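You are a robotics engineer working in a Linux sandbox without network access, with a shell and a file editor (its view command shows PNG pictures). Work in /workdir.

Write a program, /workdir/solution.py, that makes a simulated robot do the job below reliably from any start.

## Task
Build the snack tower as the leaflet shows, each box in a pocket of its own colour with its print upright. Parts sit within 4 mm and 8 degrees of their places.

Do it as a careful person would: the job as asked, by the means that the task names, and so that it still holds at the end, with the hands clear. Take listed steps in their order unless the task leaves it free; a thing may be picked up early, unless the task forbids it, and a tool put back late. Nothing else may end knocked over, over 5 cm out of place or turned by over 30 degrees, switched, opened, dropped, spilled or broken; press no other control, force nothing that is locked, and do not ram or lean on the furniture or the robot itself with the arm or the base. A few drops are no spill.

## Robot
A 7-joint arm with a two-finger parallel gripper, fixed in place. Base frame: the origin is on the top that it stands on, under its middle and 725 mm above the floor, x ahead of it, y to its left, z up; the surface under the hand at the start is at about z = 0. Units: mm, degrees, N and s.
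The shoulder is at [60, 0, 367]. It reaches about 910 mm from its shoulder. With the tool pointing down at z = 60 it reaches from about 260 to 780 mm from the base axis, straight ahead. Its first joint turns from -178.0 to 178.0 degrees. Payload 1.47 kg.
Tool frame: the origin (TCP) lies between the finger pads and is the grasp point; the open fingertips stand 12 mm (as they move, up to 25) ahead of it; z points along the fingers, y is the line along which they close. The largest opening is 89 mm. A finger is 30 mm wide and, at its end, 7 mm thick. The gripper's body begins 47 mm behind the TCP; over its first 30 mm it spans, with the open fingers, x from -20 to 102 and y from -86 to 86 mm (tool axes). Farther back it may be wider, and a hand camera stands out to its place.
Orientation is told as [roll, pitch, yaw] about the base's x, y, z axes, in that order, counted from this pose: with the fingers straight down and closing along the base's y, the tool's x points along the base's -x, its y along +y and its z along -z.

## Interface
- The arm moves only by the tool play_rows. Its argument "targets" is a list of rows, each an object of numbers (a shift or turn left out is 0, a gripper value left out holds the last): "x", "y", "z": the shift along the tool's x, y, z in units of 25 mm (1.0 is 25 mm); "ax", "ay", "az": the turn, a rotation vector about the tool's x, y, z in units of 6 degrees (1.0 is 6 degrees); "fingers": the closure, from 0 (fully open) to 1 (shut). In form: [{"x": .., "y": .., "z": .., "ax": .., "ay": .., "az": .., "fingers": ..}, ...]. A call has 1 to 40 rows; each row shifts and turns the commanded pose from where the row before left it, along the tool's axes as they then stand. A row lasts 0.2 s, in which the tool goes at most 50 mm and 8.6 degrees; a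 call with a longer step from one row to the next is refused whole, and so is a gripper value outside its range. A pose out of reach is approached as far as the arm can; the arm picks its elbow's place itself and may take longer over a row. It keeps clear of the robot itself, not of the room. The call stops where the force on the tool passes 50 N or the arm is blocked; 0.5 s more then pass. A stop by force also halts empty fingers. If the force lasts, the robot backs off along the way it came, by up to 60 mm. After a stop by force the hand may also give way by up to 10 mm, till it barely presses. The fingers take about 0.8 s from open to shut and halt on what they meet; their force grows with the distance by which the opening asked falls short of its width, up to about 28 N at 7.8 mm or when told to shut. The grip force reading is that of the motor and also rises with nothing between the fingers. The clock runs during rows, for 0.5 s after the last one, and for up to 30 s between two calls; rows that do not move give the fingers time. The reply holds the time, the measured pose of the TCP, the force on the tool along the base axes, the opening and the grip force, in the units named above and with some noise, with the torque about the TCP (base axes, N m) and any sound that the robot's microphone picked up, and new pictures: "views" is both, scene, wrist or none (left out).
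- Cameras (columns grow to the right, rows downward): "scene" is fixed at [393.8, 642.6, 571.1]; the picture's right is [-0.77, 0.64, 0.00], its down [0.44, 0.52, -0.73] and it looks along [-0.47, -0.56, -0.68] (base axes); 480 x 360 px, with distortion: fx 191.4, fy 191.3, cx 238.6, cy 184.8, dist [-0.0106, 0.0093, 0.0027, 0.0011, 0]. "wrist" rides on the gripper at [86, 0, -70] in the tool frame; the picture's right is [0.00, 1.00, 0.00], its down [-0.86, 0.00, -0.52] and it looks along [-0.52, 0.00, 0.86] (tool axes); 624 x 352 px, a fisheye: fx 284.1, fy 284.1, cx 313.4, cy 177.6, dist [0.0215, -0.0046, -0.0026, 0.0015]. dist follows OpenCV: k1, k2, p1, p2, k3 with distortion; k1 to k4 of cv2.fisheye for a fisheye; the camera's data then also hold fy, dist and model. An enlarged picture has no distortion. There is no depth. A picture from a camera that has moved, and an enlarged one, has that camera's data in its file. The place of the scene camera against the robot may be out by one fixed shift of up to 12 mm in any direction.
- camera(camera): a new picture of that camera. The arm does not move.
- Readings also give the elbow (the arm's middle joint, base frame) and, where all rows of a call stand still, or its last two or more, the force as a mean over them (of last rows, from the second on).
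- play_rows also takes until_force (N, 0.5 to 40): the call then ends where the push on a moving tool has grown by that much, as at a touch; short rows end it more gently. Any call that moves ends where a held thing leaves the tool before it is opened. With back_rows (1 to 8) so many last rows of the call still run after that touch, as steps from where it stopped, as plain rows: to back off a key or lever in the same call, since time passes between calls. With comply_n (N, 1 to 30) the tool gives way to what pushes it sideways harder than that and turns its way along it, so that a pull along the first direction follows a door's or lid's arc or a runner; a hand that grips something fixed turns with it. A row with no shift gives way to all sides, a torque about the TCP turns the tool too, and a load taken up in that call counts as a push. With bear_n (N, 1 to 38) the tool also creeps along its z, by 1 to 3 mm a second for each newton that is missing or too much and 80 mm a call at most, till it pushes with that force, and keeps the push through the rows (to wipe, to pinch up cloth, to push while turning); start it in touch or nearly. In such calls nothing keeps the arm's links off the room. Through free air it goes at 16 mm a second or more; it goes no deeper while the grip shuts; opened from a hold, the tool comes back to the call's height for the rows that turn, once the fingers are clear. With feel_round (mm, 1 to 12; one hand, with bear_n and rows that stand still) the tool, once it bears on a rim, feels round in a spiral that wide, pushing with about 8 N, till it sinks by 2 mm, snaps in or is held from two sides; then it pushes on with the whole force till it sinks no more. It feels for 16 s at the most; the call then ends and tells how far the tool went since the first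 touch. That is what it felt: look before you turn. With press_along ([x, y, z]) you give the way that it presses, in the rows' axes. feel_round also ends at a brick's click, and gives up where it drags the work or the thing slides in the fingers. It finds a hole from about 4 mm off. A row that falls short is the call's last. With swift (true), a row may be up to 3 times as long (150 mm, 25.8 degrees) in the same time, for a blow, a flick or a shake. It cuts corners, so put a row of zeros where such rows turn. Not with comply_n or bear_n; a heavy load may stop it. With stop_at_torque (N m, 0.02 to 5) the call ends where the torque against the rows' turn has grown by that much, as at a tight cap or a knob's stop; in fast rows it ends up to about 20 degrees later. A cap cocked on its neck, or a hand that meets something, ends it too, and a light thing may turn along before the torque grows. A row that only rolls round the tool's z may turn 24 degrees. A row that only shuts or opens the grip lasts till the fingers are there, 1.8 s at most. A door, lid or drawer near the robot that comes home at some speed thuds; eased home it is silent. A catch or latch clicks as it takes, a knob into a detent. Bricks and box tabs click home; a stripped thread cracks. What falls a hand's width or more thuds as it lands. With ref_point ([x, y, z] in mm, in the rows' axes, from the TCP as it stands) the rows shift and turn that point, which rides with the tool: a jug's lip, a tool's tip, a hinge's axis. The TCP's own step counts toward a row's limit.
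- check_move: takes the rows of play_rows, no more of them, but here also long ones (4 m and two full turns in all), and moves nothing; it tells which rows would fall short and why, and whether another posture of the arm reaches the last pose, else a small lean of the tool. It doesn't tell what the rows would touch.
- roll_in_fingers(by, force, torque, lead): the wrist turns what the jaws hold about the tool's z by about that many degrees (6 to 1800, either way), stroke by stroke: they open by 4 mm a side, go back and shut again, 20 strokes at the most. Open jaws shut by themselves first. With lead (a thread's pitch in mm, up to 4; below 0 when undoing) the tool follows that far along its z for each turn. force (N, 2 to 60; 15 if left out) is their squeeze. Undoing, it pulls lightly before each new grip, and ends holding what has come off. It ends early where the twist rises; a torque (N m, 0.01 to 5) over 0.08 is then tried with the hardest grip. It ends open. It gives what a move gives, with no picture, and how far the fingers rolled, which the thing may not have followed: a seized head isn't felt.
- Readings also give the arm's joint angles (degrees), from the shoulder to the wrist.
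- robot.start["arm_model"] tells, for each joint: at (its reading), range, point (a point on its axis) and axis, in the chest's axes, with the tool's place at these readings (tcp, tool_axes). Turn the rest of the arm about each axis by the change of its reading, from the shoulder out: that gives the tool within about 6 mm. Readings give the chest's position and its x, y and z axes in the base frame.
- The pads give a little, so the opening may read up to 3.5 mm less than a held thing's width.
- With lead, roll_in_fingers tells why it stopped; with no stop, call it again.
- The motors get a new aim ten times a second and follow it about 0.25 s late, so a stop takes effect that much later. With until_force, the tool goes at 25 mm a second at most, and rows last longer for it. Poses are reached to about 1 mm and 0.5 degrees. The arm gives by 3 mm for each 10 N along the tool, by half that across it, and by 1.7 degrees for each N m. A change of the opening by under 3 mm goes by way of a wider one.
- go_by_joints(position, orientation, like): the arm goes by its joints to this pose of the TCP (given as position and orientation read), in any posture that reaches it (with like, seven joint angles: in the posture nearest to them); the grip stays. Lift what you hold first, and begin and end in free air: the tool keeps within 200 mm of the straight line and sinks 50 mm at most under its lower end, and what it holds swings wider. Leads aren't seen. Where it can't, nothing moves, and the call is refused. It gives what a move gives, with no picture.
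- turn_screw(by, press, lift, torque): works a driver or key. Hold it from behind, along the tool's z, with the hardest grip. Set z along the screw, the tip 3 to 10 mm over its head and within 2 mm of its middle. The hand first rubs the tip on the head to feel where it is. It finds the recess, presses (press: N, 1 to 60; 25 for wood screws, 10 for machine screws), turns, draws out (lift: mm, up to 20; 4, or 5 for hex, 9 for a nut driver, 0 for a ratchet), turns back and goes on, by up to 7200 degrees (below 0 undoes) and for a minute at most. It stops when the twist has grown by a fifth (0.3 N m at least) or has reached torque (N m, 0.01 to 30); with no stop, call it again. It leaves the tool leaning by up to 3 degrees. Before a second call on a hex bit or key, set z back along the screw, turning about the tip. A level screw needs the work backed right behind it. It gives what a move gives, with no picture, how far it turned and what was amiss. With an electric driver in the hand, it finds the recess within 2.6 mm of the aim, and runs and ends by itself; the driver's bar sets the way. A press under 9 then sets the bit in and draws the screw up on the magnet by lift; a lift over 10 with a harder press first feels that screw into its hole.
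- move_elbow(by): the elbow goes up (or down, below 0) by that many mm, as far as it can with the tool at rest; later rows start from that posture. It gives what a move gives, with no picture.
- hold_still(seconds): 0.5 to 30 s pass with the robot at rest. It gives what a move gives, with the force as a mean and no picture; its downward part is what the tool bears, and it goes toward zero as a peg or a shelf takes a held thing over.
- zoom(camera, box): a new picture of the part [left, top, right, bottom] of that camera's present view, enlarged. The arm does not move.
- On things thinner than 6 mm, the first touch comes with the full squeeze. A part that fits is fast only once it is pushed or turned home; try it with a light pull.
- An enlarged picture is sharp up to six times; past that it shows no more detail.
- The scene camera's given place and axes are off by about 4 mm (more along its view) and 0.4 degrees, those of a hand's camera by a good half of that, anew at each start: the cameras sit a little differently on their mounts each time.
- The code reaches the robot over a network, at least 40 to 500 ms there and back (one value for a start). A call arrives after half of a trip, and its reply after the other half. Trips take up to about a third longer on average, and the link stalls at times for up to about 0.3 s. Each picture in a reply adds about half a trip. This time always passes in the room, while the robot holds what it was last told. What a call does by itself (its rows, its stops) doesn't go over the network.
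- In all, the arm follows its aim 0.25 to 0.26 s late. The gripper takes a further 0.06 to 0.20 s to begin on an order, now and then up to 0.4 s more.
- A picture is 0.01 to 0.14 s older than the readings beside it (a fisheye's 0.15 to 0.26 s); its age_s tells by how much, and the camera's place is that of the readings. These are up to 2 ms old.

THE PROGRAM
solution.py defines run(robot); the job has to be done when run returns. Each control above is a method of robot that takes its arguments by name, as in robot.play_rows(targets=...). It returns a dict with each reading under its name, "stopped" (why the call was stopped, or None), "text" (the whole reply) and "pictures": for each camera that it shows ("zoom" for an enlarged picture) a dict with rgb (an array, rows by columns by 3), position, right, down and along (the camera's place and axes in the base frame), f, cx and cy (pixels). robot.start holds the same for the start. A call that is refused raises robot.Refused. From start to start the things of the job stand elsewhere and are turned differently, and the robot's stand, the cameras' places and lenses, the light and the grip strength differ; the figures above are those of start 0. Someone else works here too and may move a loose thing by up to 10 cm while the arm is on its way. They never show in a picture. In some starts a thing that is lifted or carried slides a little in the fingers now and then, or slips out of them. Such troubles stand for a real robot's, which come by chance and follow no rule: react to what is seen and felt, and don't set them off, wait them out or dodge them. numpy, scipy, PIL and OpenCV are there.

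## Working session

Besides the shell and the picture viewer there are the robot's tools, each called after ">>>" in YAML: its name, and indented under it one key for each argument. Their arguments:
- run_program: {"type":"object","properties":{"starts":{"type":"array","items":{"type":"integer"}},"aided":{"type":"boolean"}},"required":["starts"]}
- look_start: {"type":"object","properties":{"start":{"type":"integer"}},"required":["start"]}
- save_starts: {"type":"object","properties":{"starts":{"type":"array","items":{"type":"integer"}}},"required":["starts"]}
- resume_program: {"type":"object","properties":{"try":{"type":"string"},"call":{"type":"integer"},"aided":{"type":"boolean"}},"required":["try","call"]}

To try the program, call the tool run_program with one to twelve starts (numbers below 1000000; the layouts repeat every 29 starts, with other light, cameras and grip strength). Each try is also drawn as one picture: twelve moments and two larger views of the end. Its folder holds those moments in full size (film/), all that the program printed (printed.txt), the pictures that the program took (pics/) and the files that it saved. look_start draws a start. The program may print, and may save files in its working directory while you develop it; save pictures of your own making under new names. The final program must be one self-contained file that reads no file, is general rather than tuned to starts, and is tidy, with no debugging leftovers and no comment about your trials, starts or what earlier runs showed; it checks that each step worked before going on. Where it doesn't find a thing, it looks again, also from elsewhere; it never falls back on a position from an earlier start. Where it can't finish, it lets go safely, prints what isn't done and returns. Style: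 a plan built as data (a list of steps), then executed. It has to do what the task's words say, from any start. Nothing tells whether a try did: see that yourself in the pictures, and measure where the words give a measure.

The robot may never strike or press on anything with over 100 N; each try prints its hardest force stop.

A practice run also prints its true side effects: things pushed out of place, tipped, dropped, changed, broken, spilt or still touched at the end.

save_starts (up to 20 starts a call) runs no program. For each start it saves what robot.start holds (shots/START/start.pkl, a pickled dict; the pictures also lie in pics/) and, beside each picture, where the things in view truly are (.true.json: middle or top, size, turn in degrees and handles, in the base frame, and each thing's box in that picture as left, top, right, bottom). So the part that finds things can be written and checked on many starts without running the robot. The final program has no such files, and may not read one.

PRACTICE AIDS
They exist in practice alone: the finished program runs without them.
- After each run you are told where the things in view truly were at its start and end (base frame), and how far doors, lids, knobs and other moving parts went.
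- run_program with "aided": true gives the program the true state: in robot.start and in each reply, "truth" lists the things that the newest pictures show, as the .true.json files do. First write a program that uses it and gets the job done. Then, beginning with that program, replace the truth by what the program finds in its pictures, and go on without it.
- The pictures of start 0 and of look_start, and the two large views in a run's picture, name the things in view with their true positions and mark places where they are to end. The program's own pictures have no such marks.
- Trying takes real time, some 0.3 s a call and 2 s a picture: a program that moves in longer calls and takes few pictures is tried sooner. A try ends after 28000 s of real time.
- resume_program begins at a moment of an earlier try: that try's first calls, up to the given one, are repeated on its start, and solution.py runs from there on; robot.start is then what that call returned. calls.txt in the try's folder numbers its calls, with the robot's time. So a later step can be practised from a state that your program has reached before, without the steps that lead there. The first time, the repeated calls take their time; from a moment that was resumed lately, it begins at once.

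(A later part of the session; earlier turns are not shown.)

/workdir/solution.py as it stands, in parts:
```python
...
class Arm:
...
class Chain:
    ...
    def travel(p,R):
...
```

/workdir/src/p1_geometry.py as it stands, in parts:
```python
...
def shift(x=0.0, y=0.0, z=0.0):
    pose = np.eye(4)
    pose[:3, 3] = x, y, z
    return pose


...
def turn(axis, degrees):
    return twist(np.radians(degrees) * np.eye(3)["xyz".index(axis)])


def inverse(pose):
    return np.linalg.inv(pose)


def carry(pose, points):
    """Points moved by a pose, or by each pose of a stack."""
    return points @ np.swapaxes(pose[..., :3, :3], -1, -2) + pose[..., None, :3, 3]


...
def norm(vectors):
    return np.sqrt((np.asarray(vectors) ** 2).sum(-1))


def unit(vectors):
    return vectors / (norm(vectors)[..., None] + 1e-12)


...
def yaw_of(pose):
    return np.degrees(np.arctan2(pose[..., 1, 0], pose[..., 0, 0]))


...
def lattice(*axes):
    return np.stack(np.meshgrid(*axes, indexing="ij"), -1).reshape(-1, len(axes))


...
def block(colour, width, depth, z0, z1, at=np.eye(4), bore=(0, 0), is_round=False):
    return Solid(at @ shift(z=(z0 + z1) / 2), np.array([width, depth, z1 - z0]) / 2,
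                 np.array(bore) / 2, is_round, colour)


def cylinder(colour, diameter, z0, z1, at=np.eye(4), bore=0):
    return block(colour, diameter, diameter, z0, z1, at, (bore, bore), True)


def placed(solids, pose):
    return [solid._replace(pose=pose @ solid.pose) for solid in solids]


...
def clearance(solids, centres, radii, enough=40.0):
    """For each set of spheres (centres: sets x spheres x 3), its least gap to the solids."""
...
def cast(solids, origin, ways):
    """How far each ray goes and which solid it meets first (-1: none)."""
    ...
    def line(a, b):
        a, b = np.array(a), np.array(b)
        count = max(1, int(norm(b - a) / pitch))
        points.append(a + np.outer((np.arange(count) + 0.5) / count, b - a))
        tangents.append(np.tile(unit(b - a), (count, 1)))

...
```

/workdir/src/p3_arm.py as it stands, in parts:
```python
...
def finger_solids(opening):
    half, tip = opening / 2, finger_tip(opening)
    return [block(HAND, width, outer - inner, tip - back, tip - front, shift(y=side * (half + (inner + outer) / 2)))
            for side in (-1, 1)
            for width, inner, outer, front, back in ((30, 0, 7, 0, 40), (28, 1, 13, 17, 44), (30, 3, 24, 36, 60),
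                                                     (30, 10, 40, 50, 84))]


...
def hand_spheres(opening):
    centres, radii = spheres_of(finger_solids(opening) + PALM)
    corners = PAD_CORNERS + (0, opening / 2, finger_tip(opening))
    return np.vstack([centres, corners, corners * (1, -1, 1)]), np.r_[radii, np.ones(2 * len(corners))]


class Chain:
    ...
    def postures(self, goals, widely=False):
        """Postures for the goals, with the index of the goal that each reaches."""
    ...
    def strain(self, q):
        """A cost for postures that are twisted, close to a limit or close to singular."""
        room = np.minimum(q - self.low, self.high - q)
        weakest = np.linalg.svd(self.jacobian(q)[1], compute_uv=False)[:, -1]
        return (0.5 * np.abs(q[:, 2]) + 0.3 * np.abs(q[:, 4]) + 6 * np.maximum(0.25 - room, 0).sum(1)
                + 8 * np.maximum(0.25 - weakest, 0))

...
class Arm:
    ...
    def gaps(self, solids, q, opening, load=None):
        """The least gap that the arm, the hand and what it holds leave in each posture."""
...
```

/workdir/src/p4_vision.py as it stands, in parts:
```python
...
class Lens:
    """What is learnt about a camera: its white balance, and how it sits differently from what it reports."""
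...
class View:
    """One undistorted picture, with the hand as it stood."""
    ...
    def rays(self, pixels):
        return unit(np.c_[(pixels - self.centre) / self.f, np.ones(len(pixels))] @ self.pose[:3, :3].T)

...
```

View /tmp/m.png

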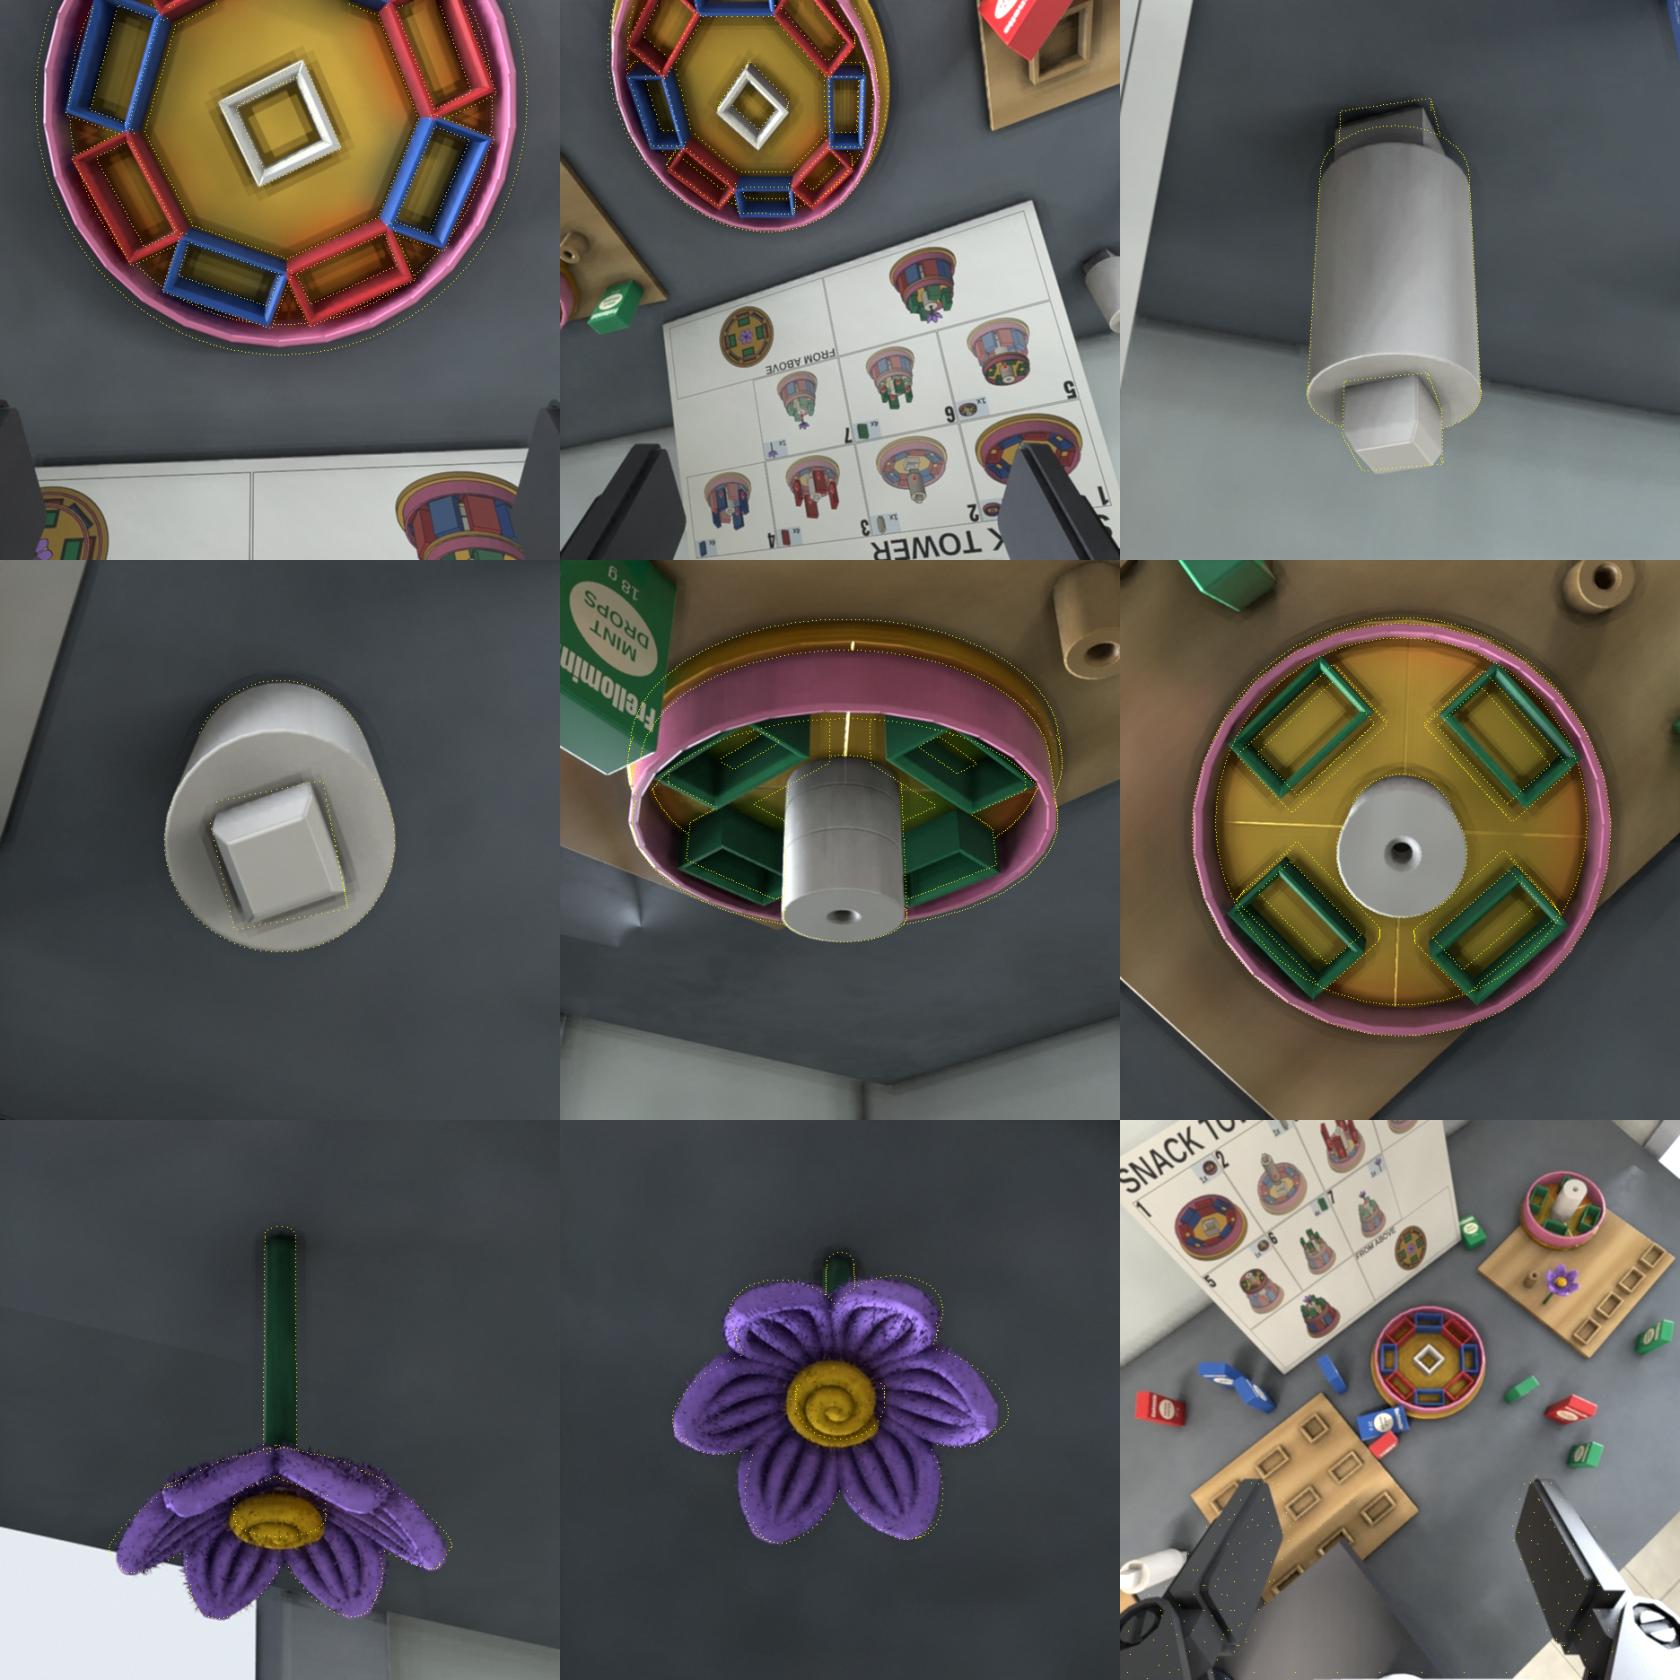

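```bash
cd /workdir; cat > src/p5_find.py <<'E'
# ---------------------------------------------------------------- finding things in pictures


class Grid:
    """Square cells over a level rectangle; arrays over it are indexed by x, then y."""

    def __init__(self, frame, half, cell):
        self.cell = cell
        self.shape = tuple(2 * int(h / cell) + 1 for h in half)
        self.frame = frame @ shift(*(-cell * (n // 2) for n in self.shape))

    def points(self, indices, z=0.0):
        indices = np.atleast_2d(indices)
        return carry(self.frame, np.c_[indices * self.cell, np.full(len(indices), z)])

    def indices(self, points):
        return carry(inverse(self.frame), points)[..., :2] / self.cell

    def warp(self, view, image, z=0.0):
        """The image laid on the level at height z; zero where the view doesn't reach."""
        local = inverse(view.pose) @ self.frame @ shift(z=z)
        plane = np.c_[local[:3, 1] * self.cell, local[:3, 0] * self.cell, local[:3, 3]]
        lens = np.array([[view.f, 0, view.centre[0]], [0, view.f, view.centre[1]], [0, 0, 1]])
        laid = cv2.warpPerspective(image, lens @ plane, self.shape[::-1], flags=cv2.INTER_LINEAR | cv2.WARP_INVERSE_MAP)
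        rows, columns = np.ogrid[:self.shape[0], :self.shape[1]]
        laid[plane[2, 0] * columns + plane[2, 1] * rows + plane[2, 2] < 20] = 0
        return laid


def depth_image(view, solids, coarse=4):
    """How far the view's rays go before they meet one of the solids."""
    columns, rows = (np.arange(n // coarse) * coarse + (coarse - 1) / 2 for n in view.size)
    reach = cast(solids, view.eye, view.rays(lattice(rows, columns)[:, ::-1]))[0]
    reach = np.minimum(reach, 1e5).reshape(len(rows), len(columns)).astype(np.float32)
    return cv2.resize(reach, tuple(view.size), interpolation=cv2.INTER_NEAREST)


def covered_by(view, solids, grow=5):
    return cv2.dilate((depth_image(view, solids) < 1e4).astype(np.uint8), np.ones((2 * grow + 1,) * 2)) > 0


def find_table(views):
    """The table's frame: the dark rectangle in the views, with its x away from the robot."""
    grid = Grid(shift(300), (1300, 1300), 10)
    total, count = np.zeros((2,) + grid.shape, np.float32)
    for view in views:
        free = (~covered_by(view, view.hand + STAND + COLUMN)).astype(np.float32)
        total += grid.warp(view, free * np.log(view.rgb[..., :2].mean(-1) + 5))
        count += grid.warp(view, free)
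    seen, shade = count > 0.5, total / np.maximum(count, 0.5)
    limit = cv2.threshold((40 * shade[seen]).astype(np.uint8), 0, 1, cv2.THRESH_OTSU)[0] / 40
    darkness = (np.clip((limit - shade) / 0.2, -1, 1) * seen).astype(np.float32)
    middle, best = (grid.shape[0] // 2,) * 2, (-np.inf, None)
    for yaw in np.arange(0, 180, 1.0):
        turned = cv2.warpAffine(darkness, cv2.getRotationMatrix2D(middle, -yaw, 1), grid.shape)
        score = ndimage.uniform_filter(turned, (2 * TABLE_HALF / grid.cell).astype(int) | 1, mode="constant")
        index = np.unravel_index(score.argmax(), score.shape)
        if score[index] > best[0]:
            best = score[index], shift(300) @ turn("z", yaw) @ shift(*(np.array(index) - middle) * grid.cell)
    frame = best[1]
    return frame if frame[:3, 0] @ frame[:3, 3] > 0 else frame @ turn("z", 180)


E
cat > src/p6_eyes.py <<'E'
# ---------------------------------------------------------------- looking


def facing(eye, target, roll):
    """A camera's pose at the eye, looking at the target and rolled about that line."""
    along = unit(target - eye)
    right = unit(np.cross(along, (1.0, 0.01, 0.02)))
    pose = shift(*eye)
    pose[:3, :3] = np.c_[right, np.cross(along, right), along]
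    return pose @ turn("z", roll)


def way_up(bearing, slant):
    """The direction that leans from straight up by the slant, toward the bearing."""
    return (turn("z", bearing) @ turn("y", slant))[:3, 2]


class Eyes:
    """Takes pictures with the hand's camera, and brings it to where it sees well."""

    def __init__(self, arm):
        self.arm, self.lens = arm, Lens()
        self.fisheye = arm.robot.start["pictures"]["wrist"]

    def shoot(self, target=None, span=None):
        """An enlarged picture that reaches a span (mm) round the target; without one, a wide picture."""
        height, width = self.fisheye["rgb"].shape[:2]
        middle, half = np.array([self.fisheye["cx"], self.fisheye["cy"]]), 0.7 * self.fisheye["f"]
        if target is not None:
            local = carry(inverse(self.arm.pose @ MOUNT), target[None])[0]
            middle = middle + self.fisheye["f"] * np.arctan2(norm(local[:2]), local[2]) * unit(local[:2])
            half = min(half, max(24, self.fisheye["f"] * np.arctan(span / norm(local))))
        middle = np.clip(middle, 24, (width - 24, height - 24))
        box = np.r_[np.maximum(middle - half, 0), np.minimum(middle + half, (width, height))]
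        view = View(self.arm.robot.zoom(camera="wrist", box=box.tolist())["pictures"]["zoom"], self.lens)
        view.hand = placed(finger_solids(self.arm.width) + PALM[:1], view.reported @ inverse(MOUNT))
        return view

    def go_to_see(self, target, solids, distance, cost_of, screens=(), load=None):
        """Aims the camera at the target from the cheapest direction; cost_of(ways, rights) prices the camera's poses."""
        ways = [UP] + [way_up(bearing, slant) for slant in (18, 36, 54) for bearing in range(slant, slant + 360, 40)]
        ways = np.array(ways)[cast(screens, target, np.array(ways))[0] > distance]
        cameras = np.array([facing(target + way * distance * far, target, roll)
                            for way in ways for far in (1, 1.35) for roll in range(0, 360, 45)]).reshape(-1, 4, 4)
        cost = cost_of(-cameras[:, :3, 2], cameras[:, :3, 0]) + norm(cameras[:, :3, 3] - target) / distance
        tools = cameras @ inverse(MOUNT)
        centres, radii = hand_spheres(self.arm.opening)
        roomy = np.flatnonzero(clearance(solids + STAND + COLUMN, carry(tools, centres), radii) > 25)
        order = roomy[np.argsort(cost[roomy])]
        for batch in np.array_split(order, len(order) // 60 + 1):
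            q, which = self.arm.chain.postures(tools[batch])
            total = cost[batch][which] + 0.4 * self.arm.chain.strain(q) + 0.15 * np.abs(q - self.arm.q).max(1, initial=0)
            clear = np.flatnonzero(self.arm.gaps(solids, q, self.arm.opening, load) > 25) if len(q) else []
            for k in sorted(clear, key=total.__getitem__)[:4]:
                try:
                    self.arm.travel(solids, q[k], load)
                    return True
                except Blocked:
                    continue
        return False


def from_above(ways, _):
    return 4 * np.arccos(ways[:, 2].clip(-1, 1))


def from_way(wanted, rights_like=None):
    """A price for camera poses by how far their direction, and perhaps their roll, is from the one wanted."""
    def cost_of(ways, rights):
        cost = 4 * np.arccos((ways @ wanted).clip(-1, 1))
        return cost if rights_like is None else cost + 1 - rights @ rights_like
    return cost_of


E
cat > build.sh <<'E'
#!/bin/bash
cd /workdir; cat src/p*.py "$@" > solution.py; python3 -m py_compile solution.py
E
chmod +x build.sh
cat > dev/collect2.py <<'E'
import pickle,time
CLOSE=False
def run(robot):
    t0=time.time(); arm=Arm(robot); eyes=Eyes(arm); out={'first':[],'survey':[],'close':[]}
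    arm.line(shift(z=max(0,390-arm.pose[2,3]))@arm.pose)
    unknown=[block(HAND,4000,4000,-100,290),cylinder(HAND,3000,0,1500,shift(60),bore=900)]
    for b in sorted((-75,-15,45,100),key=lambda b:b*np.sign(-arm.q[0])):
        if eyes.go_to_see(np.array([60,0,0])+(turn('z',b)@shift(400))[:3,3],unknown,540,from_above): out['first'].append(eyes.shoot())
        else: print('no view',b)
    table=find_table(out['first']); print(table[:2,3],yaw_of(table),time.time()-t0)
    solids=placed(ROOM,table)+[block(HAND,800,1250,0,290,table)]
    for x,y in ((-130,480),(170,480),(130,160),(130,-160),(170,-480),(-130,-480),(-150,-130)):
        P=(table@shift(x,y))[:3,3]
        if eyes.go_to_see(P,solids,480,from_above,STAND+COLUMN): out['survey'].append(eyes.shoot())
        else: print('no view',x,y)
    print('survey',time.time()-t0)
    if CLOSE:
        T=robot.start['truth']; seen=set()
        solids=placed(ROOM,table)+[block(HAND,800,1250,0,110,table),block(HAND,330,620,0,290,table@shift(250,20))]
        for t in T:
            n=t['name']
            if n in seen or t['tilt']!=0 or n=='snack tower leaflet': continue
            seen.add(n); P=np.array(t['centre']); span=max(t['size'])*.62+8
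            for b,sl,roll in ((0,0,0),(100,40,90),(180,50,200),(260,40,300))+(((0,0,180),(180,20,90)) if n=='tower base' else ()):
                w=table[:3,:3]@way_up(b,sl)
                if eyes.go_to_see(P,solids,260,from_way(w,turn('z',roll)[:3,0]),STAND+COLUMN):
                    v=eyes.shoot(P,span); v.truth=t; v.tool=arm.pose; out['close'].append(v)
                else: print('no view',n,b)
    def pic(v): return dict(rgb=cv2.imencode('.png',v.raw)[1],position=v.reported[:3,3],right=v.reported[:3,0],down=v.reported[:3,1],along=v.reported[:3,2],f=v.f,cx=v.centre[0],cy=v.centre[1],truth=getattr(v,'truth',None),tool=getattr(v,'tool',None))
    pickle.dump({'table':table,**{k:[pic(v) for v in vs] for k,vs in out.items()}},open('data.pkl','wb'))
    print('done',time.time()-t0)
E
sed 's/CLOSE=False/CLOSE=True/' dev/collect2.py > /tmp/c.py; ./build.sh /tmp/c.py
```

```text
(no output)
```

>>> run_program:
  starts: [0,12,20]
  aided: true

```text
start 0: the program ran to its end; ended at 132 s after 96 calls; force stops 0; side effects: none; picture: runs/008_start0/film.png
truly, at the start (base frame, mm): tower base middle [321.0, -197.0, 19.0], turned -65.0 degrees; centre post middle [577.0, 66.0, 50.0], turned -50.0 degrees; red wafer box middle [253.0, 309.0, 20.0], turned 69.0 degrees; blue wafer box middle [486.0, 109.0, 40.0], turned 35.0 degrees; red wafer box middle [316.0, -14.0, 48.0], turned 134.0 degrees; blue wafer box middle [570.0, 225.0, 40.0], turned -110.0 degrees; red wafer box middle [135.0, -289.0, 40.0], turned 66.0 degrees; blue wafer box middle [453.0, 211.0, 40.0], turned -92.0 degrees; red wafer box middle [323.0, 58.0, 48.0], turned -162.0 degrees; blue wafer box middle [209.0, 144.0, 48.0], turned -45.0 degrees; green mint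 box middle [150.0, -579.0, 9.0], turned 39.0 degrees; green mint box middle [262.0, -495.0, 36.0], turned -15.0 degrees; green mint box middle [74.0, -558.0, 28.0], turned -125.0 degrees; green mint box middle [434.0, -421.0, 36.0], turned 88.0 degrees; upper tier middle [372.0, -530.0, 37.0], turned -97.0 degrees; flower topper middle [289.0, -710.0, 35.0], turned -88.0 degrees
truly, at the end (base frame, mm): tower base middle [321.0, -197.0, 19.0], turned -65.0 degrees; centre post middle [577.0, 66.0, 50.0], turned -50.0 degrees; red wafer box middle [253.0, 309.0, 20.0], turned 69.0 degrees; blue wafer box middle [486.0, 109.0, 40.0], turned 35.0 degrees; red wafer box middle [316.0, -14.0, 48.0], turned 134.0 degrees; blue wafer box middle [570.0, 225.0, 40.0], turned -110.0 degrees; red wafer box middle [135.0, -289.0, 40.0], turned 66.0 degrees; blue wafer box middle [453.0, 211.0, 40.0], turned -92.0 degrees; red wafer box middle [323.0, 58.0, 48.0], turned -162.0 degrees; blue wafer box middle [209.0, 144.0, 48.0], turned -45.0 degrees; green mint box middle [150.0, -579.0, 9.0], turned 39.0 degrees; green mint box middle [262.0, -495.0, 36.0], turned -15.0 degrees; green mint box middle [74.0, -558.0, 28.0], turned -125.0 degrees; green mint box middle [434.0, -421.0, 36.0], turned 88.0 degrees; upper tier middle [372.0, -530.0, 37.0], turned -97.0 degrees; flower topper middle [289.0, -710.0, 35.0], turned -88.0 degrees
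[ 300. -230.] 0.0 14.658231258392334
survey 36.59522819519043
done 138.65393900871277

start 12: the program ran to its end; ended at 158 s after 103 calls; force stops 0; side effects: none; picture: runs/008_start12/film.png
truly, at the start (base frame, mm): tower base middle [259.0, 182.0, 19.0], turned -90.0 degrees; centre post middle [393.0, 325.0, 50.0], turned -20.0 degrees; red wafer box middle [221.0, 623.0, 48.0], turned 8.0 degrees; blue wafer box middle [261.0, 325.0, 40.0], turned -131.0 degrees; red wafer box middle [490.0, 630.0, 9.0], turned -65.0 degrees; blue wafer box middle [352.0, 454.0, 48.0], turned -60.0 degrees; red wafer box middle [457.0, 399.0, 40.0], turned -112.0 degrees; blue wafer box middle [254.0, 539.0, 48.0], turned 77.0 degrees; red wafer box middle [485.0, 432.0, 9.0], turned -130.0 degrees; blue wafer box middle [155.0, 676.0, 40.0], turned -165.0 degrees; green mint box middle [423.0, 35.0, 28.0], turned 54.0 degrees; green mint box middle [271.0, -103.0, 36.0], turned 100.0 degrees; green mint box middle [145.0, -194.0, 9.0], turned 121.0 degrees; green mint box middle [143.0, -297.0, 9.0], turned -58.0 degrees; upper tier middle [440.0, -206.0, 37.0], turned 59.0 degrees; flower topper middle [325.0, 30.0, 35.0], turned -60.0 degrees
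truly, at the end (base frame, mm): tower base middle [259.0, 182.0, 19.0], turned -90.0 degrees; centre post middle [393.0, 325.0, 50.0], turned -20.0 degrees; red wafer box middle [221.0, 623.0, 48.0], turned 8.0 degrees; blue wafer box middle [261.0, 325.0, 40.0], turned -131.0 degrees; red wafer box middle [490.0, 630.0, 9.0], turned -65.0 degrees; blue wafer box middle [352.0, 454.0, 48.0], turned -60.0 degrees; red wafer box middle [457.0, 399.0, 40.0], turned -112.0 degrees; blue wafer box middle [254.0, 539.0, 48.0], turned 77.0 degrees; red wafer box middle [485.0, 432.0, 9.0], turned -130.0 degrees; blue wafer box middle [155.0, 676.0, 40.0], turned -165.0 degrees; green mint box middle [423.0, 35.0, 28.0], turned 54.0 degrees; green mint box middle [271.0, -103.0, 36.0], turned 100.0 degrees; green mint box middle [145.0, -194.0, 9.0], turned 121.0 degrees; green mint box middle [143.0, -297.0, 9.0], turned -58.0 degrees; upper tier middle [440.0, -206.0, 37.0], turned 59.0 degrees; flower topper middle [325.0, 30.0, 35.0], turned -60.0 degrees
[300. 150.] 0.0 16.54357409477234
survey 42.26490640640259
done 159.5403790473938

start 20: the program ran to its end; ended at 157 s after 100 calls; force stops 0; side effects: none; picture: runs/008_start20/film.png
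truly, at the start (base frame, mm): tower base middle [434.0, 72.0, 19.0], turned -137.0 degrees; centre post middle [379.0, 264.0, 50.0], turned -168.0 degrees; red wafer box middle [17.0, 318.0, 48.0], turned 119.0 degrees; blue wafer box middle [255.0, 195.0, 48.0], turned -22.0 degrees; red wafer box middle [139.0, 307.0, 48.0], turned -21.0 degrees; blue wafer box middle [314.0, 406.0, 40.0], turned 92.0 degrees; red wafer box middle [299.0, 506.0, 40.0], turned -44.0 degrees; blue wafer box middle [185.0, 132.0, 48.0], turned 47.0 degrees; red wafer box middle [77.0, 498.0, 40.0], turned 58.0 degrees; blue wafer box middle [-8.0, 452.0, 40.0], turned 179.0 degrees; green mint box middle [461.0, -273.0, 9.0], turned -35.0 degrees; green mint box middle [390.0, -171.0, 28.0], turned 111.0 degrees; green mint box middle [657.0, -366.0, 28.0], turned 107.0 degrees; green mint box middle [502.0, -385.0, 28.0], turned 167.0 degrees; upper tier middle [617.0, -125.0, 37.0], turned 27.0 degrees; flower topper middle [324.0, -44.0, 35.0], turned 164.0 degrees
truly, at the end (base frame, mm): tower base middle [434.0, 72.0, 19.0], turned -137.0 degrees; centre post middle [379.0, 264.0, 50.0], turned -168.0 degrees; red wafer box middle [17.0, 318.0, 48.0], turned 119.0 degrees; blue wafer box middle [255.0, 195.0, 48.0], turned -22.0 degrees; red wafer box middle [139.0, 307.0, 48.0], turned -21.0 degrees; blue wafer box middle [314.0, 406.0, 40.0], turned 92.0 degrees; red wafer box middle [299.0, 506.0, 40.0], turned -44.0 degrees; blue wafer box middle [185.0, 132.0, 48.0], turned 47.0 degrees; red wafer box middle [77.0, 498.0, 40.0], turned 58.0 degrees; blue wafer box middle [-8.0, 452.0, 40.0], turned 179.0 degrees; green mint box middle [461.0, -273.0, 9.0], turned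 -35.0 degrees; green mint box middle [390.0, -171.0, 28.0], turned 111.0 degrees; green mint box middle [657.0, -366.0, 28.0], turned 107.0 degrees; green mint box middle [502.0, -385.0, 28.0], turned 167.0 degrees; upper tier middle [617.0, -125.0, 37.0], turned 27.0 degrees; flower topper middle [324.0, -44.0, 35.0], turned 164.0 degrees
[384.85281374  42.42640687] 45.0 17.90622854232788
survey 40.30470371246338
done 156.69148635864258
```

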